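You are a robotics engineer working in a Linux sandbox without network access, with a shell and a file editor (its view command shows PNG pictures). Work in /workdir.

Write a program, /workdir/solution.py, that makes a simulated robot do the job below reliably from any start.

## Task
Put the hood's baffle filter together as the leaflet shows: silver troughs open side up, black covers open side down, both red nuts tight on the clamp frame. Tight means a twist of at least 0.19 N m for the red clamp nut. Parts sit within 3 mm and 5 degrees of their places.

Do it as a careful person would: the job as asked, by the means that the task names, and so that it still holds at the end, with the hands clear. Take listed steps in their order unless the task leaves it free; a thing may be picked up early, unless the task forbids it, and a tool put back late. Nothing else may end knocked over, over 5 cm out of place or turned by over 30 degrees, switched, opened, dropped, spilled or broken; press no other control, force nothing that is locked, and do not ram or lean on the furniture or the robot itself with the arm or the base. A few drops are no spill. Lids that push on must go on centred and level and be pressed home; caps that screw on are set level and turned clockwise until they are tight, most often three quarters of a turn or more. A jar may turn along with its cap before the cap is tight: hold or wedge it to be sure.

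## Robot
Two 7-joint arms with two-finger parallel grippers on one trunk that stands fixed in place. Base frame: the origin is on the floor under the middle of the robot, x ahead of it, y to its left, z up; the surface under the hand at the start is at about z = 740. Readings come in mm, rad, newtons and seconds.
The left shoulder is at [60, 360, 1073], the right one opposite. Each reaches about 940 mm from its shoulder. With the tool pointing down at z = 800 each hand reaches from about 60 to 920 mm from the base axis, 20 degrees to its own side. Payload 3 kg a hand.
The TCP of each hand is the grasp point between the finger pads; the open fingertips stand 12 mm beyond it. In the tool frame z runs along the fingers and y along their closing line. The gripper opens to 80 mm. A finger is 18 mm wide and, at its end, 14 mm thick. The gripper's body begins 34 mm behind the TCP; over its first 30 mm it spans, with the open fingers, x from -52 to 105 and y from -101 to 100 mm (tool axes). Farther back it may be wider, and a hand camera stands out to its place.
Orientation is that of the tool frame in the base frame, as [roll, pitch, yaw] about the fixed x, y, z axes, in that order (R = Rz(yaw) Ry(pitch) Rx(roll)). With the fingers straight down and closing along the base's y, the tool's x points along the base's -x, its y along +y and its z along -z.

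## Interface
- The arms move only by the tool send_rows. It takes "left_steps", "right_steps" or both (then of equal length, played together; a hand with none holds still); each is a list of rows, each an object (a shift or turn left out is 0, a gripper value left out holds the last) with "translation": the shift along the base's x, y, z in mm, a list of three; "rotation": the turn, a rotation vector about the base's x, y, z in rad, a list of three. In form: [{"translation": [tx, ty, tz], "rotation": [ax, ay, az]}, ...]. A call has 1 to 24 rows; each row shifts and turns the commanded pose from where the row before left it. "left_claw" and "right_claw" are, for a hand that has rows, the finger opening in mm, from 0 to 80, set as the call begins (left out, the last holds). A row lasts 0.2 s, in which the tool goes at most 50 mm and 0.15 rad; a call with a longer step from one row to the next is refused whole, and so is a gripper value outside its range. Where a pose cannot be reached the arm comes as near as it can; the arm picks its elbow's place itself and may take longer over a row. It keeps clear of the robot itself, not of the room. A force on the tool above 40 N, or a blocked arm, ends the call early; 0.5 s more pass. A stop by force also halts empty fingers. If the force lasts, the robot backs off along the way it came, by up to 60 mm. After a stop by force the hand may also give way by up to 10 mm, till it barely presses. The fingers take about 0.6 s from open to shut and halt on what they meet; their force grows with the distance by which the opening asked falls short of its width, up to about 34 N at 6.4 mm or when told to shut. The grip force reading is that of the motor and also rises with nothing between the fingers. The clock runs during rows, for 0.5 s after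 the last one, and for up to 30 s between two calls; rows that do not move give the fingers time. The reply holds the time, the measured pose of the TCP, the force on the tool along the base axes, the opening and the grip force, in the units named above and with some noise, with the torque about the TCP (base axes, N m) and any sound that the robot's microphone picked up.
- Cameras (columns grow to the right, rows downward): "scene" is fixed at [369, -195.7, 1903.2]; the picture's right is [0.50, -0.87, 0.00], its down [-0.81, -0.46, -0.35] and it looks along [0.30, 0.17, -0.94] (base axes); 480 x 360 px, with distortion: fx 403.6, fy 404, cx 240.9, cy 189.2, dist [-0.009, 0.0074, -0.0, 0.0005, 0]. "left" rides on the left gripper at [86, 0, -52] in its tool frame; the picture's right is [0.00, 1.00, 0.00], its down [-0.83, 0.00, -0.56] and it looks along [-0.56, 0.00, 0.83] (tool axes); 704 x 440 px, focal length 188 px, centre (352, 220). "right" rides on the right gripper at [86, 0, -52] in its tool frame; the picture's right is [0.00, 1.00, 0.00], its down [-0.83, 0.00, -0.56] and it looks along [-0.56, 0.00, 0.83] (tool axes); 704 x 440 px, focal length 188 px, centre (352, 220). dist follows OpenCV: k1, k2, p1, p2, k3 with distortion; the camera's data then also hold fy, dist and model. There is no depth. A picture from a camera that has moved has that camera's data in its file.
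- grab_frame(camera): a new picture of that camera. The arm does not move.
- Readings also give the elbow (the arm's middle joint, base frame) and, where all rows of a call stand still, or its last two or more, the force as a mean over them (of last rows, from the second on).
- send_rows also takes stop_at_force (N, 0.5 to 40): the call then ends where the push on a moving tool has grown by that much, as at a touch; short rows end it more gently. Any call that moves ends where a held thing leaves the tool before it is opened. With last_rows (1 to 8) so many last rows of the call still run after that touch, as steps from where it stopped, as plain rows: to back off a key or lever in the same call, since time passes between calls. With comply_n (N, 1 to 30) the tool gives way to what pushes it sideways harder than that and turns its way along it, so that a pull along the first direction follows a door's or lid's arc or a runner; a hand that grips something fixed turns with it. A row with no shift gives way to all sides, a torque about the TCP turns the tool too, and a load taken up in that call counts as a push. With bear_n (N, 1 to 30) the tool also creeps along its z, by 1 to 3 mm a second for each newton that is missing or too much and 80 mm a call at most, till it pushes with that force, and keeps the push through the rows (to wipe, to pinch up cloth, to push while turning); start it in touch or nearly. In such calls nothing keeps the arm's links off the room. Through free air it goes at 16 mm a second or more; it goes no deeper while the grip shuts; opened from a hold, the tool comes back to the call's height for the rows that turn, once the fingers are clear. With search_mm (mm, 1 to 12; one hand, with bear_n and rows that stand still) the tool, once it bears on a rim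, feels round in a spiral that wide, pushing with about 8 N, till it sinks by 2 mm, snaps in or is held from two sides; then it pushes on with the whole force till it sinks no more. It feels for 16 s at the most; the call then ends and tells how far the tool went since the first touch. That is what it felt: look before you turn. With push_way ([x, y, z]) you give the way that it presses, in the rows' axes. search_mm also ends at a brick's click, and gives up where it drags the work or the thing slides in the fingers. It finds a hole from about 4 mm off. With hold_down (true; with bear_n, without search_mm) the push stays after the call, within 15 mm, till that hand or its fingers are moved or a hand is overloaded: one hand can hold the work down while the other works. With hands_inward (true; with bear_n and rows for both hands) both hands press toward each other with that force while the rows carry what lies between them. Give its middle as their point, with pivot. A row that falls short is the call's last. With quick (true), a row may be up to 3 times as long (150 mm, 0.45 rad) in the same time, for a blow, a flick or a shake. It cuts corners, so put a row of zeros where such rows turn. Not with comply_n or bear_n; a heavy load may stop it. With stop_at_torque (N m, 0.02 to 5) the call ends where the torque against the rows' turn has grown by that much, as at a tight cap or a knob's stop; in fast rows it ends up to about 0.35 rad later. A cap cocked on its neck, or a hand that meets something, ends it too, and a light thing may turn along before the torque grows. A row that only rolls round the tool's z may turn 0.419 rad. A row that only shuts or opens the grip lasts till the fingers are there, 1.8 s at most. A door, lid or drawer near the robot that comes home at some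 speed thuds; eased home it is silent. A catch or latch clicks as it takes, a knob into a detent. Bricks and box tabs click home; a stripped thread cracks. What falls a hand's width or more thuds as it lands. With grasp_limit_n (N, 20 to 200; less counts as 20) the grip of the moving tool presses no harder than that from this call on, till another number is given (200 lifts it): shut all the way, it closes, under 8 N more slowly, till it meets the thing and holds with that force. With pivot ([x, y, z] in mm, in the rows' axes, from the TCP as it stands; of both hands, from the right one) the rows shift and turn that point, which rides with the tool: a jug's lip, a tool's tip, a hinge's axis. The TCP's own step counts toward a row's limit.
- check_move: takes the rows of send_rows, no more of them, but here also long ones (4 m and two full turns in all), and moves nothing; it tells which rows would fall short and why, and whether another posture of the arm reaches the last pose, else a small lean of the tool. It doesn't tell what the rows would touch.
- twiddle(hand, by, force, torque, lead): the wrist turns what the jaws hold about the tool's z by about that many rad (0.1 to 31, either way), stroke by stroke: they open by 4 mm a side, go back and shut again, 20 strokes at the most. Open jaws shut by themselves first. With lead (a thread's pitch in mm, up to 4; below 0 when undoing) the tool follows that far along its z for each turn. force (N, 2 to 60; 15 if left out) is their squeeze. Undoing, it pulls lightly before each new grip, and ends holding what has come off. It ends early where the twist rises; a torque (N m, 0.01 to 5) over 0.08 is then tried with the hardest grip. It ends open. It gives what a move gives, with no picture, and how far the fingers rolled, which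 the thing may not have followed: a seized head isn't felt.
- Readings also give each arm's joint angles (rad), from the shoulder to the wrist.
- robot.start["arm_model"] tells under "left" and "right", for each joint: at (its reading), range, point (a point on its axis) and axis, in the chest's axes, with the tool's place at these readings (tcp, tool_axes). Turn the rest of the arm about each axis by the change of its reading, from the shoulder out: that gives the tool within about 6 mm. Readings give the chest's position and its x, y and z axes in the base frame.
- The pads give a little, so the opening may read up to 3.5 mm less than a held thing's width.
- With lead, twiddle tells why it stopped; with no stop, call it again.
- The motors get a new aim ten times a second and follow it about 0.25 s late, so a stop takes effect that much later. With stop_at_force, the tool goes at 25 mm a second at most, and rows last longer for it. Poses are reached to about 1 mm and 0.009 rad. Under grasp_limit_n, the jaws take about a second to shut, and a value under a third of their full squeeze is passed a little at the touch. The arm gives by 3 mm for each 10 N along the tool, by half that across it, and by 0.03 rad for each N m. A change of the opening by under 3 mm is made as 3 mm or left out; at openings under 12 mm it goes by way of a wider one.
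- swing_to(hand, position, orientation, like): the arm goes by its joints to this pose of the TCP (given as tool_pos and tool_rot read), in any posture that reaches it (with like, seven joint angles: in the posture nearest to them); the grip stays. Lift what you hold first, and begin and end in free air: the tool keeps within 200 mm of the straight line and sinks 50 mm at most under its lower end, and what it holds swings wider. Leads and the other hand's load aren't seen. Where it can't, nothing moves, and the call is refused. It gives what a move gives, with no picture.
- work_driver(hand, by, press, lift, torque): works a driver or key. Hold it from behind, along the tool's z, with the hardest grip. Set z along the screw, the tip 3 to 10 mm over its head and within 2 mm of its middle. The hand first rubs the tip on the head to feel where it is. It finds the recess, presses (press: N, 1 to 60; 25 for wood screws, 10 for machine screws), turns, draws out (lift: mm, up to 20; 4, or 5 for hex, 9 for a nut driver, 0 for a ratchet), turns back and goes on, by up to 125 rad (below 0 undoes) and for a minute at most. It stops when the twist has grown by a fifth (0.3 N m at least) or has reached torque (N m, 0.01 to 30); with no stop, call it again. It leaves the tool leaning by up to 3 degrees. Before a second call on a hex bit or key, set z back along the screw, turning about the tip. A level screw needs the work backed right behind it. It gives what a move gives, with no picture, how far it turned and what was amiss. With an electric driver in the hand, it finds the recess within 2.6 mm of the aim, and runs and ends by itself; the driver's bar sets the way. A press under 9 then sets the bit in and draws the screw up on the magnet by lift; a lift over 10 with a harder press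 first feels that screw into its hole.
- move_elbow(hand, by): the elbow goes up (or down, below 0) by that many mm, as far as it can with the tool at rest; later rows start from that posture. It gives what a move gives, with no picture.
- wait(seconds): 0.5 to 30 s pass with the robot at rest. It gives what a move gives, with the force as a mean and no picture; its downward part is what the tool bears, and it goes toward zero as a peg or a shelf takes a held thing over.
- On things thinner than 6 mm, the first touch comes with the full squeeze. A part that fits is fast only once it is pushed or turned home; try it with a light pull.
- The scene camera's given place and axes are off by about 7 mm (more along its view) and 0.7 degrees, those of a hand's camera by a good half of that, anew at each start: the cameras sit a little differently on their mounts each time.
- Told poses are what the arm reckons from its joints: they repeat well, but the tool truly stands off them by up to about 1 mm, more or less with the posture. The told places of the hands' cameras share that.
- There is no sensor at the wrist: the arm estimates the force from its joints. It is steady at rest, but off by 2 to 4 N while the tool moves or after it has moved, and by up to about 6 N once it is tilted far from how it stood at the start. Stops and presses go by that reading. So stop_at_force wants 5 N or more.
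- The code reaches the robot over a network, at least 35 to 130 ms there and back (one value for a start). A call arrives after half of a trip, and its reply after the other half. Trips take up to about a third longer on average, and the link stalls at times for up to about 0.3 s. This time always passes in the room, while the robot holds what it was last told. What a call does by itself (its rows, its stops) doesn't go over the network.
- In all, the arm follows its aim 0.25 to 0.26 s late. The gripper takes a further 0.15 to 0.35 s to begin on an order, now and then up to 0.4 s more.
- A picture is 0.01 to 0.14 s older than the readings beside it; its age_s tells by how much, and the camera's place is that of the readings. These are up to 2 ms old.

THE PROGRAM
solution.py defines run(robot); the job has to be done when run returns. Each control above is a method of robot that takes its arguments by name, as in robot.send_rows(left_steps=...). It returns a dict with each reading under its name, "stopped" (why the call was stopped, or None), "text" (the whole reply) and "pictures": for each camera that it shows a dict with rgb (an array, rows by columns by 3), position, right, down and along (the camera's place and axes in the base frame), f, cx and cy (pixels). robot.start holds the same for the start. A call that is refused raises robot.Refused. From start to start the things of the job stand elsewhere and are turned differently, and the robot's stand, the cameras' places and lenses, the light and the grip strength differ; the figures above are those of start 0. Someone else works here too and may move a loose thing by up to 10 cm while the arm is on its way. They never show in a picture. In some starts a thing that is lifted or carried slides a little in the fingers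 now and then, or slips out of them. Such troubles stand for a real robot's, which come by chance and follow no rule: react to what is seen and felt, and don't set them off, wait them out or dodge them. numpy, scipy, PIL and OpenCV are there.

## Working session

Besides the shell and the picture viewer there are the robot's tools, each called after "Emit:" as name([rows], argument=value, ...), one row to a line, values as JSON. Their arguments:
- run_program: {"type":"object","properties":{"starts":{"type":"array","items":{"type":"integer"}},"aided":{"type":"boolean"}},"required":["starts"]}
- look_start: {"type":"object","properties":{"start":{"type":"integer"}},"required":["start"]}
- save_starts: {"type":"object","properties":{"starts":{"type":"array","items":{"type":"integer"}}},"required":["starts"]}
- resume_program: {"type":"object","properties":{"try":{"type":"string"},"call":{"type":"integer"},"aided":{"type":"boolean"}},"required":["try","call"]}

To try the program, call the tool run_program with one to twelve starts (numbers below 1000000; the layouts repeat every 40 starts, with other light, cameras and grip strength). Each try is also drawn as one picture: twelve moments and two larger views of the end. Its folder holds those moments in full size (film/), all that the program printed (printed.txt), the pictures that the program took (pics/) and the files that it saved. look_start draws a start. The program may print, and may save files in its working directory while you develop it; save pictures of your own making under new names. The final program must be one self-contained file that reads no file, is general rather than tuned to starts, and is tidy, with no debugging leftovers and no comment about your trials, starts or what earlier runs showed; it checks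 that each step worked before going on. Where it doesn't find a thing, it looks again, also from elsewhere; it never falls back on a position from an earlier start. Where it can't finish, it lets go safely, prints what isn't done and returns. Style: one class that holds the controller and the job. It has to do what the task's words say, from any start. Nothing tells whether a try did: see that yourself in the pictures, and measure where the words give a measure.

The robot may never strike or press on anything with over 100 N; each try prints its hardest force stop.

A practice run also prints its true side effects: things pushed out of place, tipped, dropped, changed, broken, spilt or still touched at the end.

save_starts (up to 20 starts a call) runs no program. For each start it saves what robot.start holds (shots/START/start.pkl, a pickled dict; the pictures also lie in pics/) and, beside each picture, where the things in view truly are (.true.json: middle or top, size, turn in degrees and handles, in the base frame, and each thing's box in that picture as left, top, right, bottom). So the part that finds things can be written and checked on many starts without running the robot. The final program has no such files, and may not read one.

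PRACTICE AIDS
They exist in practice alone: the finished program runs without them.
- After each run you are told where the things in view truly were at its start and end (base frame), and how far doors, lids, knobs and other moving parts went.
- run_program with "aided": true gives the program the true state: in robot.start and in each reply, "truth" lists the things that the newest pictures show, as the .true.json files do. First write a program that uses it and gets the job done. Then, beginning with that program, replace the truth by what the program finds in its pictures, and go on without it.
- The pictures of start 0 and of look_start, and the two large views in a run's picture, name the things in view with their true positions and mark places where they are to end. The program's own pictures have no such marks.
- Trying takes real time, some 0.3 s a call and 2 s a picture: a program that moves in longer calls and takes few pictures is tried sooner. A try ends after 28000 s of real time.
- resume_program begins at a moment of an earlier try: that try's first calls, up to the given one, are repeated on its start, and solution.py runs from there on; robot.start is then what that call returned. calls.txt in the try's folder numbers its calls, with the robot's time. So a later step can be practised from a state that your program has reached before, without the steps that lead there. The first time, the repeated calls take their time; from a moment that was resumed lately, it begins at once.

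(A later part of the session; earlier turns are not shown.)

```bash
cd /workdir && sed -n 760,1200p core.py
```

```text
        return None

    def course(self, hand, start, goal):
        """Start and change of the six numbers of a move, the wrist turning the way that it has room for."""
        a, b = unpack(start @ DOWN), unpack(goal @ DOWN)
        change = b - a
        swing = np.diff([np.arctan2(p[1] - SHOULDER[hand][1], p[0] - SHOULDER[hand][0]) for p in (a, b)])[0]
        change[3] = wrap(change[3])
        roll = self.wrist_roll(hand, start)
        roll += 2 * np.pi * np.round((self.state[hand + '_joint angles'][6] - roll) / (2 * np.pi)) * (start is self.aim[hand])
        if abs(change[3]) > 0.3:
            change[3] = swing + SIDE[hand] * (self.wrist_roll(hand, goal) - roll)
        return a, change

    def glide(self, goals, step=45, claw=None, **options):
        """Moves the hands straight to their goals, easing into them."""
        courses = {hand: self.course(hand, self.aim[hand], goal) for hand, goal in goals.items()}
        rows = max(max(np.linalg.norm(d[:3]) / step, abs(d[3:]).sum() / min(0.14, step / 250)) for _, d in courses.values())
        ease = max(0.0, 1 - 0.12 / max(rows, 1e-6))
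        shares = [*np.linspace(0, ease, int(rows) + 2)[1:], 1, 1]
        paths = {hand: [pose(*(a + share * d)) @ DOWN for share in shares] for hand, (a, d) in courses.items()}
        return self.follow(paths, claw, **options)

    def travel(self, hand, goal, claw=None):
        """Goes to the goal over the parts, turning where the hand and its load keep clear of walls and leaflet."""
        if not self.held:
            self.rise(hand)
            self.unwind(hand)
        points = GRIPPER
        if self.held:
            points = np.vstack([points, carry(self.held.T, wire(SHAPES[self.held.part.kind].hull, 25))])
        start, routes = self.aim[hand], []
        for share, inward in itertools.product((0.5, 0, 1), (0, 50, 100, 160, 240)):
            via = start[:3, 3] * (1 - share) + goal[:3, 3] * share
            way = np.array([560, 60 * SIDE[hand], via[2]]) - via
            via = via + way * min(1, inward / (np.linalg.norm(way) + 1))
            routes.append([pose(*via - T[:3, 3]) @ T for T in (start, goal)] + [goal])

        def tightest(route):
            legs = [self.course(hand, A, B) for A, B in zip([start, *route], route)]
            elbow = [self.mat.left - 200 - max(a[1], a[1] + d[1]) for a, d in legs if abs(d[3]) > 0.6]
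            return min(elbow + [self.room(carry(pose(*(a + share * d)) @ DOWN, points))
                                for a, d in legs for share in np.linspace(0, 1, 13)])

        enough = min(12, self.room(carry(start, points)), self.room(carry(goal, points))) - 2
        for T in max([[goal], *routes], key=lambda route: min(tightest(route), enough)):
            if self.glide({hand: T}, step=25 if self.held else 45, claw=claw):
                return
            if T is not goal:
                self.unwind(hand)

    def rise(self, hand):
        """Lifts the empty hand straight up to where it clears all parts."""
        if self.aim[hand][2, 3] < LOOK_HEIGHT - 25:
            self.glide({hand: raised(self.aim[hand], LOOK_HEIGHT - self.aim[hand][2, 3])}, step=15)

    def unwind(self, hand):
        """Brings the elbow back over the line from shoulder to hand, where it keeps off the wall."""
        joints, T = self.state[hand + '_joint angles'], self.tool(hand)
        if abs(joints[2]) > 0.25 and T[2, 2] < -0.99 and not self.held:
            x, y, z = self.wrist(hand, T)
            stretch = min(np.linalg.norm([x, y, z]), 715)
            shoulder = np.arctan2(np.hypot(x, y), z) - np.arccos((stretch ** 2 - 47620) / (653.2 * stretch)) - 0.255
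            elbow = np.arccos((stretch ** 2 - 260960) / 256580) + 0.467
            like = [-SIDE[hand] * np.arctan2(y, x), shoulder, 0, elbow, 0, np.pi - shoulder - elbow, self.wrist_roll(hand, T)]
            try:
                self.call('swing_to', hand=hand, position=self.state[hand + '_tool_pos'],
                          orientation=self.state[hand + '_tool_rot'], like=[float(angle) for angle in like])
            except self.robot.Refused:
                return
            self.aim[hand] = self.tool(hand)

    def use(self, hand):
        """Makes this the working hand, or none, with the other one parked high."""
        if self.active not in (None, hand):
            self.travel(self.active, PARK[self.active])
        self.active = hand

    def settle(self, hand, goal, tolerance):
        """Corrects the pose by the readings. The arm ignores tiny steps, so each correction goes up and back."""
        marks = np.array([[90.0, 0, 10], [-90.0, 0, 10]])
        for attempt in range(7):
            error = carry(goal, marks) - carry(self.tool(hand), marks)
            if abs(error[:, :2]).max() < tolerance and abs(error[:, 2]).max() < tolerance + 0.6:
                return
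            change = unpack(inv(self.tool(hand)) @ goal)
            far = abs(error).max() > 3
            T = self.aim[hand] @ pose(*change * (1 if far else 0.8 if attempt == 0 else 0.5))
            if far:
                self.glide({hand: T}, step=15)
            else:
                self.follow({hand: [raised(T, 6) @ pose(yaw=-0.04), T, T]})

    def lower(self, hand, goal):
        """Goes down gently to the goal's height. Returns why it was stopped, or None."""
        drop = goal[2, 3] - self.tool(hand)[2, 3]
        n = int(abs(drop) / 5) + 1
        return self.follow({hand: [raised(self.aim[hand], drop * min(k + 1, n) / n) for k in range(n + 1)]}, stop_at_force=7)

    def bear(self, hand, force, rows=1, shift=(0, 0, 0), **options):
        """Presses down with this force while the hand shifts by so much a row."""
        path = [pose(*np.multiply(shift, k + 1)) @ self.aim[hand] for k in range(rows)]
        return self.follow({hand: path}, bear_n=force, push_way=[0, 0, -1], **options)

    def grip(self, hand, opening):
        self.follow({hand: [self.aim[hand]]}, claw=opening)

    def roll_room(self, hand, way):
        """How far the hand can still turn clockwise (way 1) or back (way -1), with its sign."""
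        joint = self.state[hand + '_joint angles'][6]
        return way * 1.13 * max(0.0, 1.65 - joint if way * SIDE[hand] < 0 else joint + 2.9)

    def roll(self, hand, angle, step=0.41, **options):
        """Turns the hand clockwise about its own axis."""
        n = int(abs(angle) / step) + 1
        return self.follow({hand: [self.aim[hand] @ pose(yaw=angle * (k + 1) / n) for k in range(n)]}, **options)

    # ------------------------------------------------------------------ seeing

    def look(self, hand):
        self.call('grab_frame', camera=hand)
        return self.make_view(hand, self.state['pictures'][hand], self.tool(hand), self.opening(hand))

    def make_view(self, hand, picture, tool, opening):
        """A picture made ready for measuring, with the hand's own fingers masked out."""
        told = pose(*picture['position'])
        told[:3, :3] = Rotation.from_matrix(np.array([picture['right'], picture['down'], picture['along']]).T).as_matrix()
        rgb = picture['rgb'].astype(np.float32)
        log = np.log(cv2.GaussianBlur(rgb, (0, 0), 0.8) + 8)
        root = cv2.GaussianBlur(np.sqrt(rgb / 255), (0, 0), 0.6)
        grey = root.mean(2, keepdims=True)
        view = SimpleNamespace(hand=hand, told=told, tool=tool, f=picture['f'], centre=np.array([picture['cx'], picture['cy']]),
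                               tone=grey + 2.5 * cv2.GaussianBlur(root - grey, (0, 0), 0.7), gaps=None, light=log.mean(2),
                               green=log[..., 1] - (log[..., 0] + log[..., 2]) / 2, red=log[..., 0] - log[..., 1])
        own = np.zeros(rgb.shape[:2], np.uint8)
        for box in finger_boxes(opening):
            pixels = self.project(view, carry(tool, corners(box)))[0]
            cv2.fillConvexPoly(own, cv2.convexHull(pixels.round().astype(np.int32)), 1)
        own[388:] = 1
        view.clear = 1 - cv2.dilate(own, np.ones((29, 29) if (self.mount[hand] == np.eye(4)).all() else (7, 7), np.uint8))
        return view

    def camera(self, view):
        return view.told @ self.mount[view.hand]

    def project(self, view, points, camera=None):
        """Pixels and depths of points."""
        camera = self.camera(view) if camera is None else camera
        local = (points - camera[:3, 3]) @ camera[:3, :3]
        depth = np.maximum(local[..., 2], 1e-3)
        return np.clip(local[..., :2] / depth[..., None] * view.f + view.centre, -9999, 9999), depth

    @staticmethod
    def read(image, pixels, how=cv2.INTER_LINEAR):
        """The image at the pixels (a 2-D array of them), and zero outside it."""
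        return cv2.remap(image, pixels.astype(np.float32), None, how)

    def top_map(self, views):
        """The table from above: where it is not bare green mat, where it is red, and how light it is."""
        X, Y = np.meshgrid(MAP_X, MAP_Y, indexing='ij')
        grid = np.dstack([X, Y, np.full(X.shape, TABLE + 8)])
        middle = (abs(X - 620) < 280) & (abs(Y) < 430)
        total, sums = np.zeros(X.shape), np.zeros((3,) + X.shape)
        for view in views:
            pixels = self.project(view, grid)[0]
            ray = grid - self.camera(view)[:3, 3]
            far = np.linalg.norm(ray, axis=2)
            seen = (self.read(view.clear, pixels, cv2.INTER_NEAREST) > 0) & (-ray[..., 2] > 0.35 * far)
            green, light = self.read(view.green, pixels), self.read(view.light, pixels)
            level = self.mat_green.setdefault(view.hand, np.percentile(green[seen & middle], 60))
            weight = seen * (ray[..., 2] / far) ** 4 * (300 / far) ** 2
            total += weight
            sums += weight * np.array([np.clip((level - green - 0.025) / 0.05, 0, 1),
                                       np.clip(self.read(view.red, pixels) / 0.3 - 0.7, 0, 1),
                                       light - np.median(light[seen & middle])])
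        taken, red, light = (sums / (total + 1e-9)).astype(np.float32)
        return SimpleNamespace(seen=total > 0, taken=taken, red=red, light=light)

    @staticmethod
    def footprint(points, origin, size):
        """The cells under sets of corners, in a map of that size whose first cell lies at origin."""
        mask = np.zeros(size, np.uint8)
        for box in points:
            cells = (box[:, :2] - origin) / CELL
            cv2.fillConvexPoly(mask, cv2.convexHull((cells[:, ::-1] * 16).round().astype(np.int32)), 1, shift=4)
        return mask

    def cells(self, T, half_x, half_y):
        """The map's cells in a rectangle about T."""
        points = carry(T, corners(np.array([[-half_x, -half_y, 0], [half_x, half_y, 0]])))
        return self.footprint([points], [MAP_X[0], MAP_Y[0]], (len(MAP_X), len(MAP_Y))) > 0

    def spot(self, image, allowed, boxes, yaws):
        """Score and pose at which the outline of the boxes (sets of corners) stands out best in the map."""
        half = int(np.linalg.norm(boxes[..., :2], axis=-1).max() / CELL) + 8
        best = (-1.0, None)
        for yaw in yaws:
            inner = self.footprint(carry(pose(yaw=yaw), boxes), -half * CELL, (2 * half + 1,) * 2)
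            away = cv2.distanceTransform(1 - inner, cv2.DIST_L2, 3) * CELL
            outer = (away > 4) & (away < 17)
            score = cv2.filter2D(image, -1, (inner / inner.sum() - outer / outer.sum()).astype(np.float32)) * allowed
            i, j = np.unravel_index(score.argmax(), score.shape)
            if score[i, j] > best[0]:
                best = (score[i, j], pose(MAP_X[i], MAP_Y[j], TABLE, yaw))
        return best

    def read_map(self, top):
        """Notes the mat's borders, the leaflet, the frame and the loose parts."""
        def solid(boxes, T=np.eye(4)):
            return np.array([carry(T, corners(box)) for box in boxes])

        bare = (top.taken < 0.5) & top.seen
        right, left = MAP_Y[longest_run(bare[(MAP_X > 330) & (MAP_X < 1000)].mean(0) > 0.25)]
        near, back = MAP_X[longest_run(bare[:, (MAP_Y > -450) & (MAP_Y < 500)].mean(1) > 0.25)]
        self.mat = SimpleNamespace(left=left, right=right, near=near, back=back)
        free = np.outer((MAP_X > near + 6) & (MAP_X < back - 6), (MAP_Y > right + 6) & (MAP_Y < left - 6))
        self.leaflet = self.spot(top.taken * free, free, solid(mirrored((-96, 96, -210, 210, 0, 1))), np.radians(np.arange(-15, 16)))[1]
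        free &= ~self.cells(self.leaflet @ pose(100), 200, 218)
        half_turn = np.radians(np.arange(0, 180, 3))
        self.parts = [part for part in self.parts if part.seat is not None or not self.on_mat(part)]

        def note(kind, T):
            self.parts.append(SimpleNamespace(kind=kind, T=T, seat=None))

        def wanted(kind):
            return sum(kind == seat[0] for seat in SEATS) - sum(kind == part.kind for part in self.parts)

        if wanted('clamp'):
            score, T = self.spot(top.taken * free, free, solid(SHAPES['clamp'].boxes), half_turn)
            if score > 0.5:
                note('clamp', T)
                free &= ~self.cells(T, 124, 104)
        inside = [solid(SHAPES[part.kind].boxes, inv(self.frame.T) @ part.T) for part in self.parts if part.seat is not None]
        yaws = heading(self.frame.T) + np.radians(np.arange(-60, 61, 3)) if inside else half_turn + np.pi / 2
        score, T = self.spot(top.taken * free, free, np.vstack([solid(SHAPES['frame'].boxes), *inside]), yaws)
        if score < 0.3:
            raise RuntimeError('cannot find the frame')
        self.frame = self.frame or SimpleNamespace(kind='frame', T=T, seat=None)
        self.move_frame(T)
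        free &= ~self.cells(T, 126, 106)
        while wanted('nut'):
            score, T = self.spot(top.red * free, free, solid(SHAPES['nut'].boxes), [0])
            if score < 0.25:
                break
            note('nut', T)
            free &= ~self.cells(T, 22, 22)
        for _ in range(wanted('trough') + wanted('cover')):
            score, T = self.spot(top.taken * free, free, solid(mirrored((-86, 86, -20, 20, 0, 1))), half_turn)
            if score < 0.5:
                break
            length = 220 * (top.taken * free)[self.cells(T, 110, 14)].mean()
            dark = -0.4 - np.median(top.light[self.cells(T, 70, 14)])
            note('cover' if (length - 164) / 20 + dark / 0.5 > 0 else 'trough', T)
            free &= ~self.cells(T, 95, 24)

    def find(self, view, part):
        """Measures a lying part anew. False if it is not near where it was."""
        if part is self.frame:
            return self.find_frame([view], 16)
        others, level = self.others(part), self.on_mat(part)
        turn = {} if part.kind == 'nut' else {'yaw': 10}
        T = self.search([view], part.kind, part.T, others, 2, x=22, y=18, **turn) if level else part.T
        T = self.search([view], part.kind, T, others, 0.6, x=3, y=3, **{name: 3 for name in turn})
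        T, share = self.refine([view], part.kind, T, others, (FLAT[:5] + [5 if turn else 0.01]) if level else FREE)
        if share > 0.4:
            part.T = T
        return share > 0.4

    def find_frame(self, views, span):
        """Measures the frame anew, by the clamp once that lies on it. False if it is not near where it was."""
        body = next((part for part in self.parts if part.kind == 'clamp' and part.seat is not None), self.frame)
        others, T = self.others(body), body.T
        if span > 4:
            T = self.search(views, body.kind, T, others, 2, x=span, y=span, yaw=span / 2)
            T = self.search(views, body.kind, T, others, 0.6, x=2, y=2, yaw=2)
        T, share = self.refine(views, body.kind, T, others, FLAT if span > 4 else np.minimum(FLAT, 0.5))
        if share > 0.35:
            self.move_frame(T @ inv(body.T) @ self.frame.T)
        return share > 0.35

    def find_held(self, view, steady=False):
        """Measures how the part sits in the fingers; it can only slide and tip between them.

        Close over the frame, whose edges can pass for the part's, steady takes only a clear change as one.
        """
        part = self.held.part
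        T = view.tool @ self.held.T
        if part.kind == 'nut':
            found = self.search([view], 'nut', pose(*T[:3, 3], heading(view.tool)), [], 0.7, x=6, z=6)
            found, share = self.refine([view], 'nut', found, [], [2, 1, 2, 0.01, 0.01, 0.01])
            T[:3, 3] = found[:3, 3]
        else:
            found = self.search([view], part.kind, T, [], 1.0, 0.07 * steady, x=12, z=7, pitch=16)
            reach = 2 if steady and np.allclose(found, T) else 5
            T, share = self.refine([view], part.kind, found, [], [3, 1, 2, 0.7, 2, 1], reach)
        if share > 0.35:
            self.held.T, part.T = inv(view.tool) @ T, T
        return share > 0.35

    def find_seated(self, views, part):
        """Notes the part as seated if the views show it level in an open seat near where it was last."""
        others = self.others(part)
        for seat, (kind, place, _) in enumerate(SEATS):
            place = self.frame.T @ place
            if kind == part.kind != 'nut' and not self.seated(seat) and np.linalg.norm((place - part.T)[:2, 3]) < 45:
                T = self.search(views, kind, place, others, 0.5, x=1.5, y=1.5, yaw=1)
                T, share = self.refine(views, kind, T, others, [1, 1, 1, 0.5, 1, 1])
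                if share > 0.5 and self.gap(kind, T, place) < 2.6:
                    part.T, part.seat = pose(*T[:2, 3], place[2, 3], heading(T)), seat
                    return True
        return False

    def find_fallen(self, views, part):
        return False

    def find_on_stud(self, view, nut):
        """Measures the place and height of a nut on its stud."""
        T = self.search([view], 'nut', nut.T, [], 0.7, x=4, y=4, z=4)
        T, share = self.refine([view], 'nut', T, [], [1, 1, 2, 0.01, 0.01, 0.01])
        if share > 0.4:
            nut.T = T
        return share > 0.4

    @staticmethod
    def edge_gaps(view):
        """For eight directions of the normal, each pixel's distance to the nearest such edge."""
        if view.gaps is None:
            gx, gy = (cv2.Sobel(view.tone, -1, *d) / 8 for d in ((1, 0), (0, 1)))
            xx, xy, yy = (cv2.GaussianBlur((a * b).sum(2), (0, 0), 1.2) for a, b in ((gx, gx), (gx, gy), (gy, gy)))
            normal = np.arctan2(2 * xy, xx - yy) / 2
            cos, sin = np.cos(normal), np.sin(normal)
            slope = np.linalg.norm(gx * cos[..., None] + gy * sin[..., None], axis=2) * 4000
            floor = max(60, 3 * np.median(slope))
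            edges = cv2.Canny((slope * cos).astype(np.int16), (slope * sin).astype(np.int16), floor, 1.8 * floor, L2gradient=True) > 0
            masks = [edges & (abs(wrap(normal - k * np.pi / 8, np.pi)) < 0.33) for k in range(8)]
            view.gaps = np.array([cv2.distanceTransform(1 - mask.astype(np.uint8), cv2.DIST_L2, 5) for mask in masks])
        return view.gaps

    @staticmethod
    def blocked(boxes, T, points, eye):
        """Which points the boxes at pose T hide from the eye."""
        start, eye = carry(inv(T), points), carry(inv(T), eye[None])
        ray = eye - start + 1e-9
        a = (boxes[:, 0] + 0.05 - start[:, None]) / ray[:, None]
        b = (boxes[:, 1] - 0.05 - start[:, None]) / ray[:, None]
        enter, leave = np.minimum(a, b).max(2), np.maximum(a, b).min(2)
        return ((enter < leave) & (leave > 1e-3) & (enter < 1)).any(1)

    def outline(self, view, kind, T, others):
        """The shape's edge points that the view shows, with their pixels, normals and pixels per mm."""
        form = SHAPES[kind]
        points = carry(T, form.points)
        pixels, depth = self.project(view, points)
        shown = np.flatnonzero(self.read(view.clear, pixels[None], cv2.INTER_NEAREST)[0])
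        eye = self.camera(view)[:3, 3]
        for other, place in [(kind, T), *others]:
            shown = shown[~self.blocked(SHAPES[other].boxes, place, points[shown], eye)]
        way = self.project(view, points[shown] + form.ways[shown] @ T[:3, :3].T)[0] - pixels[shown]
        length = np.linalg.norm(way, axis=1) + 1e-9
        return SimpleNamespace(points=form.points[shown], pixels=pixels[shown], normals=way[:, ::-1] * [-1, 1] / length[:, None],
                               scale=view.f / depth[shown], weight=np.minimum(3 * length, 3), axis=abs(form.ways[shown]).argmax(1))

    def match(self, view, kind, T, poses, others, slack, count=400):
        """For each pose near T, the share of the outline that lies within about slack mm of an edge."""
        line = self.outline(view, kind, T, others)
        if len(line.points) < 12:
            return np.zeros(len(poses))
        keep = np.random.default_rng(0).permutation(len(line.points))[:count]
        way = np.round(np.arctan2(line.normals[keep, 1], line.normals[keep, 0]) / (np.pi / 8)).astype(int) % 8
        reach = np.maximum(slack * line.scale[keep], 1.0)
        gaps, scores = self.edge_gaps(view), []
        for first in range(0, len(poses), 2000):
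            pixels = self.project(view, carry(poses[first:first + 2000], line.points[keep]))[0]
            u, v = np.moveaxis(np.clip(pixels + 0.5, 0, np.array(gaps.shape[:0:-1]) - 1).astype(int), -1, 0)
            scores.append(np.exp(-0.5 * (gaps[way, v, u] / reach) ** 2).mean(1))
        return np.concatenate(scores)

    def search(self, views, kind, T, others, step, gain=0.0, **spans):
        """The best of a grid of poses about T, along its own axes, if it beats T by the gain.

        Turns count in mm at the shape's rim.
        """
        x, y, _ = SHAPES[kind].size
        levers = {'yaw': x, 'pitch': x, 'roll': y}
        axes = [np.arange(-int(span / step), int(span / step) + 1) * step / levers.get(name, 1) for name, span in spans.items()]
        poses = T @ pose(**dict(zip(spans, (axis.ravel() for axis in np.meshgrid(*axes)))))
        scores = np.mean([self.match(view, kind, T, poses, others, 0.7 * step) for view in views], axis=0)
        scores[len(scores) // 2] += gain
        return poses[scores.argmax()]

    def edge_offsets(self, view, line, reach):
        """How far along its normal each point of the outline has its edge, and whether it has one."""
        steps = np.arange(-reach - 1, reach + 1.01, 0.25)
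        across = line.pixels[:, None] + steps[:, None] * line.normals[:, None]
        along = (line.normals[:, ::-1] * [-1, 1])[:, None]
        profile = sum(self.read(view.tone, across + k * along, cv2.INTER_CUBIC) for k in (-2, -1, 0, 1, 2)) / 5
        slope = np.linalg.norm(profile[:, 4:] - profile[:, :-4], axis=2)
        before, here, after, steps = slope[:, :-2], slope[:, 1:-1], slope[:, 2:], steps[3:-3]
        worth = ((here > before) & (here >= after) & (here > 0.022)) * np.sqrt(here) * np.exp(-2 * (steps / reach) ** 2)
        best = (np.arange(len(worth)), worth.argmax(1))
        fine = (before - after)[best] / np.minimum((before - 2 * here + after)[best], -1e-9) / 8
        return steps[best[1]] + np.clip(fine, -0.2, 0.2), worth[best] > 0

    def refine(self, views, kind, T, others, sigma, widest=5, calibrate=False):
        """Fits the pose, and if asked the camera's mount, to the edges. Returns it with the share of edges met."""
        hand = views[0].hand
        prior = 1 / np.r_[sigma, [4, 4, 4, 1, 1, 1] if calibrate else []] ** 2
        start, mount, x, shares = T, self.mount[hand], np.zeros(12), []
        for reach in np.minimum(widest, (5, 4, 3, 2, 2, 1.5, 1.5)):
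            H, g, shares = np.diag(prior), -prior * x[:len(prior)], []
            for view in views:
                line = self.outline(view, kind, T, others)
                if len(line.points) < 12:
                    return start, 0.0
                offset, found = self.edge_offsets(view, line, reach)
                moved = [self.project(view, carry(start @ nudge(d[:6]), line.points), view.told @ mount @ nudge(d[6:]))[0]
                         for d in x + 0.01 * np.eye(12)[:len(prior)]]
                J = ((np.array(moved) - line.pixels) * line.normals).sum(2).T / 0.01
                weight = 0.1 * found * line.weight / (1 + (4 * offset / reach) ** 2)
                H, g = H + J.T @ (J * weight[:, None]), g + J.T @ (weight * offset)
                met = found & (abs(offset) < np.maximum(0.7, 0.4 * line.scale))
                whole = np.average(met, weights=line.weight)
                shares += [whole] + [met[line.axis == k].mean() + 0.25 for k in (0, 1) if (line.axis == k).sum() > 15]
            x[:len(prior)] += np.linalg.solve(H, g)
            T = start @ nudge(x[:6])
            if calibrate:
                self.mount[hand] = mount @ nudge(x[6:])
        return T, min(shares)

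    def fit_mount(self, views, frame):
        """Finds how the camera sits on its mount from views of the frame. Returns the frame and the share of edges met."""
        marks, seen = corners(SHAPES['frame'].hull[0]), []
        for view in views:
            T = self.search([view], 'frame', frame, [], 4, x=32, y=32, z=12, yaw=12)
            T = self.search([view], 'frame', T, [], 1.5, x=5, y=5, z=5, yaw=3)
            T = self.refine([view], 'frame', T, [], [5, 5, 5, 1.5, 1.5, 5])[0]
            seen.append(carry(inv(view.told) @ T, marks))

        def misfit(x):
            wanted = carry(frame @ pose(x[0], x[1], 0, x[2] / 100), marks)
            found = [carry(view.told @ nudge(x[3:]), points) for view, points in zip(views, seen)]
```

```bash
cd /workdir && cat dev_tail.py build.sh ed.py lg.py ov.py pt.sh; ls
```

```text
# ======================= development wrapper =======================
import pickle, time, functools, traceback
KIND={'filter frame':'frame','silver trough':'trough','black cover':'cover','clamp frame':'clamp','red clamp nut':'nut'}
def txt(T):
    e=np.degrees(Rotation.from_matrix(T[:3,:3]).as_euler('xyz')); return '(%.1f %.1f %.1f|y%.1f p%.1f r%.1f)'%(*T[:3,3],e[2],e[1],e[0])
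LIMIT=4
class Dev(Job):
    def __init__(s,robot):
        s.f=open('log.txt','w'); s.depth=0; s.n=0; s.npic=0; s.meta=[]; s.ev=[]; s.maxel=0; s.quiet=0
        Job.__init__(s,robot)
    def log(s,*a):
        if not s.quiet: print('  '*s.depth+' '.join(map(str,a)),file=s.f,flush=True)
    def call(s,control,**a):
        s.n+=1; s.state.pop('truth',None) if control=='grab_frame' else None
        try: st=Job.call(s,control,**a)
        except s.robot.Refused as e: s.log('#%d REFUSED'%s.n,control,e); raise
        S=s.state; s.maxel=max(s.maxel,S['left_elbow'][1])
        notes=[l for l in S['text'].split('\n') if l and not l.startswith(('stops so far','left_','right_','chest','clock','right joints','left joints','truth'))]
        if control!='grab_frame':
            hs=[h for h in SIDE if h+'_steps' in a or a.get('hand')==h]
            opt={k:v for k,v in a.items() if not k.endswith('_steps') and k not in('position','orientation','like','hand','push_way')}
            for h in hs:
                s.log('#%d t%.0f %s %s%s %s'%(s.n,S['clock'],control[:5],h[0],len(a.get(h+'_steps',[])),txt(s.tool(h)@DOWN)),'e',(s.tool(h)-s.aim[h])[:3,3].round(1),'o',S[h+'_opening'],'F',S[h+'_contact_force'],'tz',S[h+'_wrist_torque'][2],'q3 %.2f q7 %.2f ey %d'%(S[h+'_joint angles'][2],S[h+'_joint angles'][6],S[h+'_elbow'][1]),opt or '')
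            for l in notes: s.log('     >>',l[:260])
            for l in notes:
                for key in ('leant','out of reach','thud','other arm','limit at 40','leaves','left the'):
                    if key in l: s.ev.append('%s#%d'%(key.replace(' ','_'),s.n))
        return st
    def look(s,hand):
        v=Job.look(s,hand); p=s.state['pictures'][hand]; v.n=s.n
        cv2.imwrite('p%04d.png'%s.n,p['rgb'][...,::-1])
        s.meta.append(dict(n=s.n,hand=hand,pic={k:x for k,x in p.items() if k!='rgb'},tool=v.tool,opening=s.opening(hand),mount=s.mount[hand].copy(),truth=s.state.get('truth'),
            parts=[(q.kind,q.T.copy(),q.seat) for q in [s.frame,*s.parts] if q],held=s.held and (s.held.part.kind,s.held.T.copy())))
        return v
    def true(s,kind,T):
        c=carry(T,np.array([[0,0,SHAPES[kind].size[2]/2]]))[0]
        L=[t for t in s.state.get('truth') or [] if KIND.get(t['name'])==kind]
        if not L: return ''
        t=min(L,key=lambda t:np.linalg.norm(c-t['centre']))
        return 'TRUE d%s yaw %.1f tilt %s'%((c-t['centre']).round(1),np.degrees(wrap(heading(T)-np.radians(t['yaw']+90*(kind in('trough','cover'))),np.pi)),t.get('tilt'))
    def refine(s,views,kind,T,others,sigma,*a,**k):
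        R,share=Job.refine(s,views,kind,T,others,sigma,*a,**k)
        s.log('fit p%d'%views[-1].n,kind,txt(R),'share %.2f'%share,s.true(kind,R)); return R,share
    def read_map(s,top):
        cv2.imwrite('map%04d.png'%s.n,(255*np.dstack([top.taken,np.clip(top.light/3+.5,0,1),top.red])[::-1,::-1]).astype(np.uint8))
        Job.read_map(s,top)
        s.log('mat',[int(v) for v in vars(s.mat).values()],'leaflet',txt(s.leaflet))
        for p in [s.frame,*s.parts]: s.log(' ',p.kind,p.seat,txt(p.T))
    def fill(s,seat):
        pickle.dump({k:getattr(s,k) for k in('aim','mount','mat_green','mat','leaflet','frame','held','active','parts')},open('state%04d.pkl'%s.n,'wb'))
        if sum(e.startswith(('RECOVER','UNSEATED','leant','other_arm')) for e in s.ev)>=LIMIT: raise RuntimeError('dev limit')
        return Job.fill(s,seat)
def traced(name,mark=None):
    def f(s,*a,**k):
        d=[]
        for x in a:
            if hasattr(x,'grip'): d.append('%s %s grip%s at%s'%(x.hand,x.part.kind,txt(x.grip@DOWN),txt(x.part.T))+(' goal'+txt(x.goal) if hasattr(x,'goal') else ''))
            elif isinstance(x,(int,str)): d.append(str(x))
        s.log('>',name,*d); s.depth+=1
        if mark: s.ev.append(mark+'#%d'%s.n)
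        try: r=getattr(Job,name)(s,*a,**k)
        finally: s.depth-=1
        if isinstance(r,(bool,np.bool_)) and not r and name!='tighten': s.log('<',name,'FAILED'); s.ev.append('no_'+name+'#%d'%s.n)
        if name=='locate' and a[1].seat is None: s.ev.append('UNSEATED#%d'%s.n); s.log('< UNSEATED')
        return r
    setattr(Dev,name,f)
for n_,m_ in dict(calibrate=0,survey=0,pick=0,approach=0,set_in=0,locate=0,screw=0,tighten=0,set_down='down',recover='RECOVER',shift_frame='shift',drag='drag').items(): traced(n_,m_)
def run(robot):
    j=Dev(robot)
    if RESUME:
        for k,v in pickle.loads(RESUME).items(): setattr(j,k,v)
        j.calibrate=lambda:None
    try: j.run()
    except Exception: traceback.print_exc(file=j.f); print(traceback.format_exc()[-400:])
    pickle.dump(j.meta,open('meta.pkl','wb')); j.f.close()
    print('t%d calls %d elbow %d'%(j.state['clock'],j.n,j.maxel),' '.join(j.ev)[:300])
#!/bin/bash
# build.sh [state.pkl]
cd /workdir; cat core.py dev_tail.py > solution.py
python - "$1" <<'P' >> solution.py
import sys
print('RESUME =',repr(open(sys.argv[1],'rb').read()) if sys.argv[1] else None)
P
python -c "import solution" && echo built
class Ed:
    def __init__(s,f): s.f=f; s.s=open(f).read()
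    def rep(s,a,b):
        assert a in s.s,a
        s.s=s.s.replace(a,b)
    def cut(s,a,b,new):
        i=s.s.index(a); k=s.s.index(b,i); s.s=s.s[:i]+new+s.s[k:]
    def save(s): open(s.f,'w').write(s.s)
import sys,re
# lg.py run from to [v]
run,a,b=sys.argv[1],int(sys.argv[2]),int(sys.argv[3]); mode=sys.argv[4] if len(sys.argv)>4 else ''
n=0
for l in open(f'runs/{run}/log.txt'):
    m=re.match(r'\s*(?:#|fit p)(\d+)',l)
    if m: n=int(m.group(1))
    if not a<=n<=b: continue
    l=l.strip()
    if l.startswith('#'):
        if mode=='f': continue
        if mode!='v':
            l=re.sub(r' e \[.*?\]','',l); l=re.sub(r' q3 \S+','',l); l=re.sub(r' ey \S+','',l); l=re.sub(r' t\d+ send_','',l); l=re.sub(r' tz \S+','',l); l=re.sub(r' q7 \S+','',l)
    if l.startswith(('> approach','> check_seat','> set_in','> screw')): l=' '.join(l.split()[:4])
    if mode!='v' and re.match(r'(frame|trough|cover|nut|clamp) ',l) and mode!='m': continue
    l=re.sub(r' p-?0\.0 r-?0\.0','',l).replace("'",'').replace('stop_at_force: 7','saf').replace('share ','s').replace('TRUE ','').replace('fit ','').replace(', ',',')
    print(re.sub(r' +',' ',l)[:190])
from core import *
import core,pickle,sys
from vt import L,mont
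def txt(T):
    e=np.degrees(Rotation.from_matrix(T[:3,:3]).as_euler('xyz')); return '(%.1f %.1f %.1f|y%.1f p%.1f r%.1f)'%(*T[:3,3],e[2],e[1],e[0])
_M={}
def metas(run):
    if run not in _M: _M[run]={m['n']:m for m in L(f'runs/{run}/meta.pkl')}
    return _M[run]
_S=L('shots/0/start.pkl')
def get(run,n,j=None):
    m=metas(run)[n]; j=j or Job(SimpleNamespace(start=_S)); j.mount[m['hand']]=m['mount']
    rgb=cv2.imread(f'runs/{run}/p{n:04d}.png')[...,::-1].copy()
    v=j.make_view(m['hand'],{**m['pic'],'rgb':rgb},m['tool'],m['opening']); v.rgb=rgb; v.n=n
    P=[SimpleNamespace(kind=k,T=T.copy(),seat=s) for k,T,s in m['parts']]
    if P: j.frame,j.parts=P[0],P[1:]
    return j,v,m
def draw(j,v,items,others=(),s=2,crop=None,gamma=1):
    im=(255*(v.rgb/255.)**gamma).astype(np.uint8)
    im=cv2.resize(im,None,fx=s,fy=s,interpolation=cv2.INTER_CUBIC); A=[]
    for k,T in items:
        for a in j.outline(v,k,T,[o for o in [*items,*others] if o[1] is not T]).pixels:
            A.append(a); cv2.circle(im,tuple(np.round((a+.5)*s-.5).astype(int)),0 if s<3 else 1,(255,0,0),-1)
    if crop is True:
        A=np.array(A); crop=(*np.maximum(A.min(0)-12,0).astype(int),*(A.max(0)+12).astype(int))
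    if crop: im=im[crop[1]*s:crop[3]*s,crop[0]*s:crop[2]*s]
    return im[::-1,::-1]
(timeout 550 python plantest.py $(seq 0 2 39) > pt_a.txt 2>&1 & timeout 550 python plantest.py $(seq 1 2 39) > pt_b.txt 2>&1; wait); sort -n pt_a.txt pt_b.txt
a.py
b.py
base.py
base2.py
build.sh
cal.pkl
core.py
dbg.py
dev_tail.py
ed.py
lg.py
m1.py
m2.py
meas.py
off.py
ortho.py
ov.py
pics
plantest.py
pt.sh
pt_a.txt
pt_b.txt
rooms.pkl
rooms.py
runs
seg.py
shots
solution.py
start0
summ.py
topv.py
tr.py
v
vis.py
vt.py
```

```bash
cd /workdir && sed -n 1200,1215p core.py; nproc; free -g; df -h . | tail -1; ls runs; ls runs/022_start26 | grep -v '^p0\|^state\|^map'; python lg.py 022_start26 370 470 | tail -75
```

```text
            found = [carry(view.told @ nudge(x[3:]), points) for view, points in zip(views, seen)]
            return np.r_[(found - wanted).ravel(), x[3:] / [4, 4, 4, 1, 1, 1]]

        x = least_squares(misfit, np.zeros(9)).x
        self.mount[views[0].hand] = nudge(x[3:])
        return self.refine(views, 'frame', frame @ pose(x[0], x[1], 0, x[2] / 100), [], FLAT, calibrate=True)


def run(robot):
    Job(robot).run()
2
               total        used        free      shared  buff/cache   available
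Mem:               3           0           3           0           0           3
Swap:              0           0           0
/dev/vda        252G  2.9G   79G   4% /
002_start1
004_start0
005_start0
006_start0
007_start0
008_start0
009_start0
010_start0
011_start0
012_start0
013_start0
014_start0
015_start0
016_start0
017_start0
018_start0
019_start15
019_start19
019_start2
019_start23
019_start24
019_start26
019_start3
019_start30
019_start31
019_start35
019_start38
019_start5
020_start26
021_start0
021_start10
022_start0
022_start10
022_start2
022_start26
022_start3
022_start30
calls.txt
film
film.png
log.txt
meta.pkl
pics
printed.txt
solution.py
> screw right nut
#405 r3 (414.2 141.7 790.5|y44.7 p-0.4 r-0.3) o 24.7 F [0.2,0.9,-0.3] {saf}
#406 r5 (414.0 141.7 788.6|y44.7 p-0.4 r-0.3) o 24.7 F [-0.3,-0.9,4.7] {bear_n: 5}
#407 r5 (414.0 141.5 788.2|y-68.3 p-0.2 r0.4) o 24.7 F [1.4,-1.9,4.3] {bear_n: 5}
#408 r1 (414.0 141.5 788.2|y-68.4 p-0.1 r0.3) o 37.6 F [1.7,-0.1,0.0] {right_claw: 38}
p409 nut (414.4 140.8 773.9|y179.7) s0.84 d[ 0.4 -1.2 -0.6] yaw 21.7 tilt 0
#410 r13 (413.7 141.7 786.4|y-131.3 p0.6 r0.4) o 37.6 F [-1.1,-1.2,-0.6]
#411 r3 (414.8 141.1 786.1|y-131.5 p0.1 r0.4) o 37.6 F [0.9,1.7,-0.9]
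#412 r1 (414.5 141.3 786.1|y-131.4 p0.1 r0.4) o 24.7 F [0.9,2.7,-0.6] {right_claw: 0}
> tighten right
#413 r13 (414.6 140.6 784.9|y-60.1 p0.2 r0.1) o 24.7 F [2.2,-0.1,-0.7]
#414 r1 (414.2 141.1 785.3|y-60.1 p0.2 r0.1) o 37.6 F [0.7,-0.4,-1.4] {right_claw: 38}
p415 nut (414.5 140.2 773.3|y179.7) s0.90 d[-0.5 -0.8 -0.2] yaw -47.3 tilt 0
#416 r13 (414.7 141.0 785.5|y-131.9 p0.2 r-0.1) o 37.6 F [1.1,1.3,1.5]
#417 r1 (414.8 141.0 785.5|y-132.1 p0.2 r-0.1) o 25.5 F [1.2,1.7,1.3] {right_claw: 0}
> tighten right
#418 r13 (414.5 140.9 784.7|y-60.7 p0.2 r-0.1) o 25.5 F [0.3,0.7,0.4]
#419 r1 (414.9 141.0 786.0|y-60.2 p0.2 r-0.1) o 38.4 F [-0.1,1.7,-0.9] {right_claw: 38}
p420 nut (414.7 140.4 772.7|y179.7) s0.89 d[-0.3 -0.6 0.2] yaw 60.7 tilt 0
#421 r13 (414.6 140.7 785.6|y-131.7 p0.2 r0.4) o 38.4 F [1.0,1.4,1.0]
#422 r1 (414.8 141.3 785.5|y-131.9 p0.2 r0.4) o 25.1 F [-0.5,1.4,0.1] {right_claw: 0}
> tighten right
#423 r13 (414.5 141.0 784.6|y-59.7 p0.0 r-0.1) o 24.7 F [1.5,0.5,-0.5]
#424 r1 (414.5 141.2 785.8|y-59.6 p0.0 r-0.1) o 37.6 F [-0.5,1.5,-0.9] {right_claw: 38}
p425 nut (414.7 140.4 771.9|y179.7) s0.90 d[-0.3 -0.6 0.4] yaw -14.3 tilt 0
#426 r13 (414.4 141.6 785.9|y-131.7 p-0.2 r0.2) o 37.6 F [0.4,1.0,-0.8]
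#427 r3 (414.8 140.3 785.7|y-131.8 p0.0 r0.2) o 37.6 F [0.8,-0.1,-0.2]
#428 r1 (414.7 140.4 785.8|y-131.8 p0.0 r0.2) o 25.1 F [0.1,0.4,0.0] {right_claw: 0}
> tighten right
#429 r13 (415.2 139.9 784.7|y-60.9 p0.3 r0.1) o 25.1 F [4.4,0.4,-0.9]
#430 r1 (414.8 140.3 785.0|y-60.9 p0.3 r0.1) o 38.4 F [0.4,1.6,0.3] {right_claw: 38}
p431 nut (414.7 140.0 771.5|y179.7) s0.90 d[-0.3 0. 1. ] yaw -84.3 tilt 0
#432 r13 (414.5 140.7 785.3|y-131.7 p0.3 r0.2) o 38.4 F [-0.3,0.8,-1.4]
#433 r1 (415.0 140.6 785.1|y-132.1 p0.2 r-0.2) o 25.1 F [0.5,1.0,0.1] {right_claw: 0}
> tighten right
#434 r13 (415.0 140.0 784.1|y-61.2 p0.2 r-0.0) o 25.1 F [3.2,1.2,-4.3]
#435 r1 (415.1 139.8 785.3|y-61.2 p0.2 r-0.0) o 38.0 F [2.2,0.4,0.5] {right_claw: 38}
p436 nut (415.4 138.9 770.3|y179.7) s0.87 d[-0.6 -1.1 -0.2] yaw 23.7 tilt 0
#437 r13 (414.6 139.9 785.7|y-131.7 p0.3 r-0.1) o 38.0 F [-0.7,0.1,0.1]
#438 r3 (415.2 139.5 785.1|y-132.0 p-0.2 r-0.1) o 38.0 F [-0.2,1.2,-0.4]
#439 r1 (415.3 139.5 785.2|y-132.0 p-0.1 r-0.2) o 24.7 F [-0.1,2.3,-0.4] {right_claw: 0}
> tighten right
#440 r13 (415.8 138.9 784.6|y-61.5 p0.3 r-0.2) o 24.7 F [0.1,-0.6,0.4]
#441 r1 (415.6 139.0 785.5|y-61.4 p0.2 r-0.1) o 37.6 F [0.1,1.9,-0.4] {right_claw: 38}
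p442 nut (415.4 138.2 769.4|y179.7) s0.94 d[-0.6 -0.8 -0.1] yaw -45.3 tilt 0
#443 r13 (415.7 138.9 785.3|y-132.5 p0.0 r0.1) o 37.6 F [0.4,0.6,-0.1]
#444 r1 (415.5 139.3 785.1|y-132.8 p0.0 r0.1) o 25.1 F [0.4,0.8,0.2] {right_claw: 0}
> tighten right
#445 r24 (415.5 139.0 784.5|y-39.4 p0.4 r-0.2) o 25.1 F [1.7,1.1,-0.2] {stop_at_torque: 0.2}
#446 r2 (415.6 138.9 784.4|y-61.5 p0.4 r-0.2) o 25.1 F [-0.6,-0.8,-0.3] {stop_at_torque: 0.2}
#447 r1 (415.7 138.9 785.4|y-61.4 p0.5 r-0.1) o 38.4 F [0.9,-0.5,-0.8] {right_claw: 38}
p448 nut (415.5 138.3 768.8|y179.7) s0.83 d[-0.5 -0.7 0.3] yaw 62.7 tilt 0
#449 r13 (414.5 140.0 785.3|y-133.1 p0.2 r0.2) o 38.4 F [-0.5,0.1,-1.7]
#450 r3 (415.9 138.2 785.2|y-133.4 p-0.2 r0.2) o 38.4 F [0.1,0.8,0.5]
#451 r1 (415.7 138.3 785.2|y-133.3 p-0.2 r0.2) o 24.7 F [-0.6,2.3,0.0] {right_claw: 0}
> tighten right
#452 r24 (416.2 138.5 785.1|y-168.9 p-0.3 r-0.1) o 24.7 F [0.5,2.6,0.5] {stop_at_torque: 0.2}
>> stopped in row 4 (right hand): the torque grew by the amount asked; the commanded pose is now the measured one
#453 r6 (416.1 138.4 785.1|y157.4 p-0.4 r-0.1) o 25.1 F [1.7,0.9,0.4]
#454 r1 (416.1 138.4 785.1|y156.8 p-0.4 r-0.0) o 38.0 F [0.4,-0.5,-0.3] {right_claw: 38}
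#455 r1 (416.1 138.4 785.1|y156.8 p-0.4 r-0.0) o 38.0 F [0.4,-0.5,-0.3] {right_claw: 38}
p456 nut (414.5 139.2 767.6|y179.7) s0.83 d[-1.5 0.2 -0.9] yaw -59.3 tilt 0
#457 r4 (416.4 138.1 785.2|y-127.2 p-0.2 r-0.0) o 38.0 F [1.4,1.0,-0.6]
#458 r3 (414.5 139.5 785.7|y-127.6 p-0.2 r0.0) o 38.0 F [1.0,0.1,-1.5]
#459 r1 (414.9 139.2 785.7|y-128.1 p-0.2 r0.0) o 25.1 F [2.4,-1.2,-0.9] {right_claw: 0}
> tighten right
#460 r24 (414.8 139.4 785.5|y-136.4 p-0.2 r-0.0) o 24.7 F [2.3,0.0,-0.4] {stop_at_torque: 0.2}
>> stopped in row 3 (right hand): the torque grew by the amount asked; the commanded pose is now the measured one
#461 r6 (414.8 139.7 785.5|y-170.4 p0.0 r0.2) o 24.7 F [0.0,1.8,0.3]
#462 r1 (414.8 139.7 785.5|y-171.0 p0.0 r0.3) o 37.6 F [-0.7,1.4,0.5] {right_claw: 38}
p463 nut (413.6 139.7 767.6|y179.7) s0.91 d[-1.4 -0.3 -0.9] yaw -58.3 tilt 0
#464 r1 (414.8 139.7 785.5|y-171.0 p0.0 r0.3) o 41.8 F [-0.6,1.3,0.7] {right_claw: 42}
#465 r7 (414.8 139.4 859.7|y-171.0 p0.0 r0.3) o 41.8 F [1.3,0.9,-1.6]
#466 r24 (540.1 -446.3 1227.1|y0.6 p0.1 r0.1) o 41.8 F [0.4,1.7,-0.6]
#467 r2 (540.2 -449.3 1228.8|y-0.2 p0.2 r0.0) o 41.8 F [0.8,1.2,-0.9]
```

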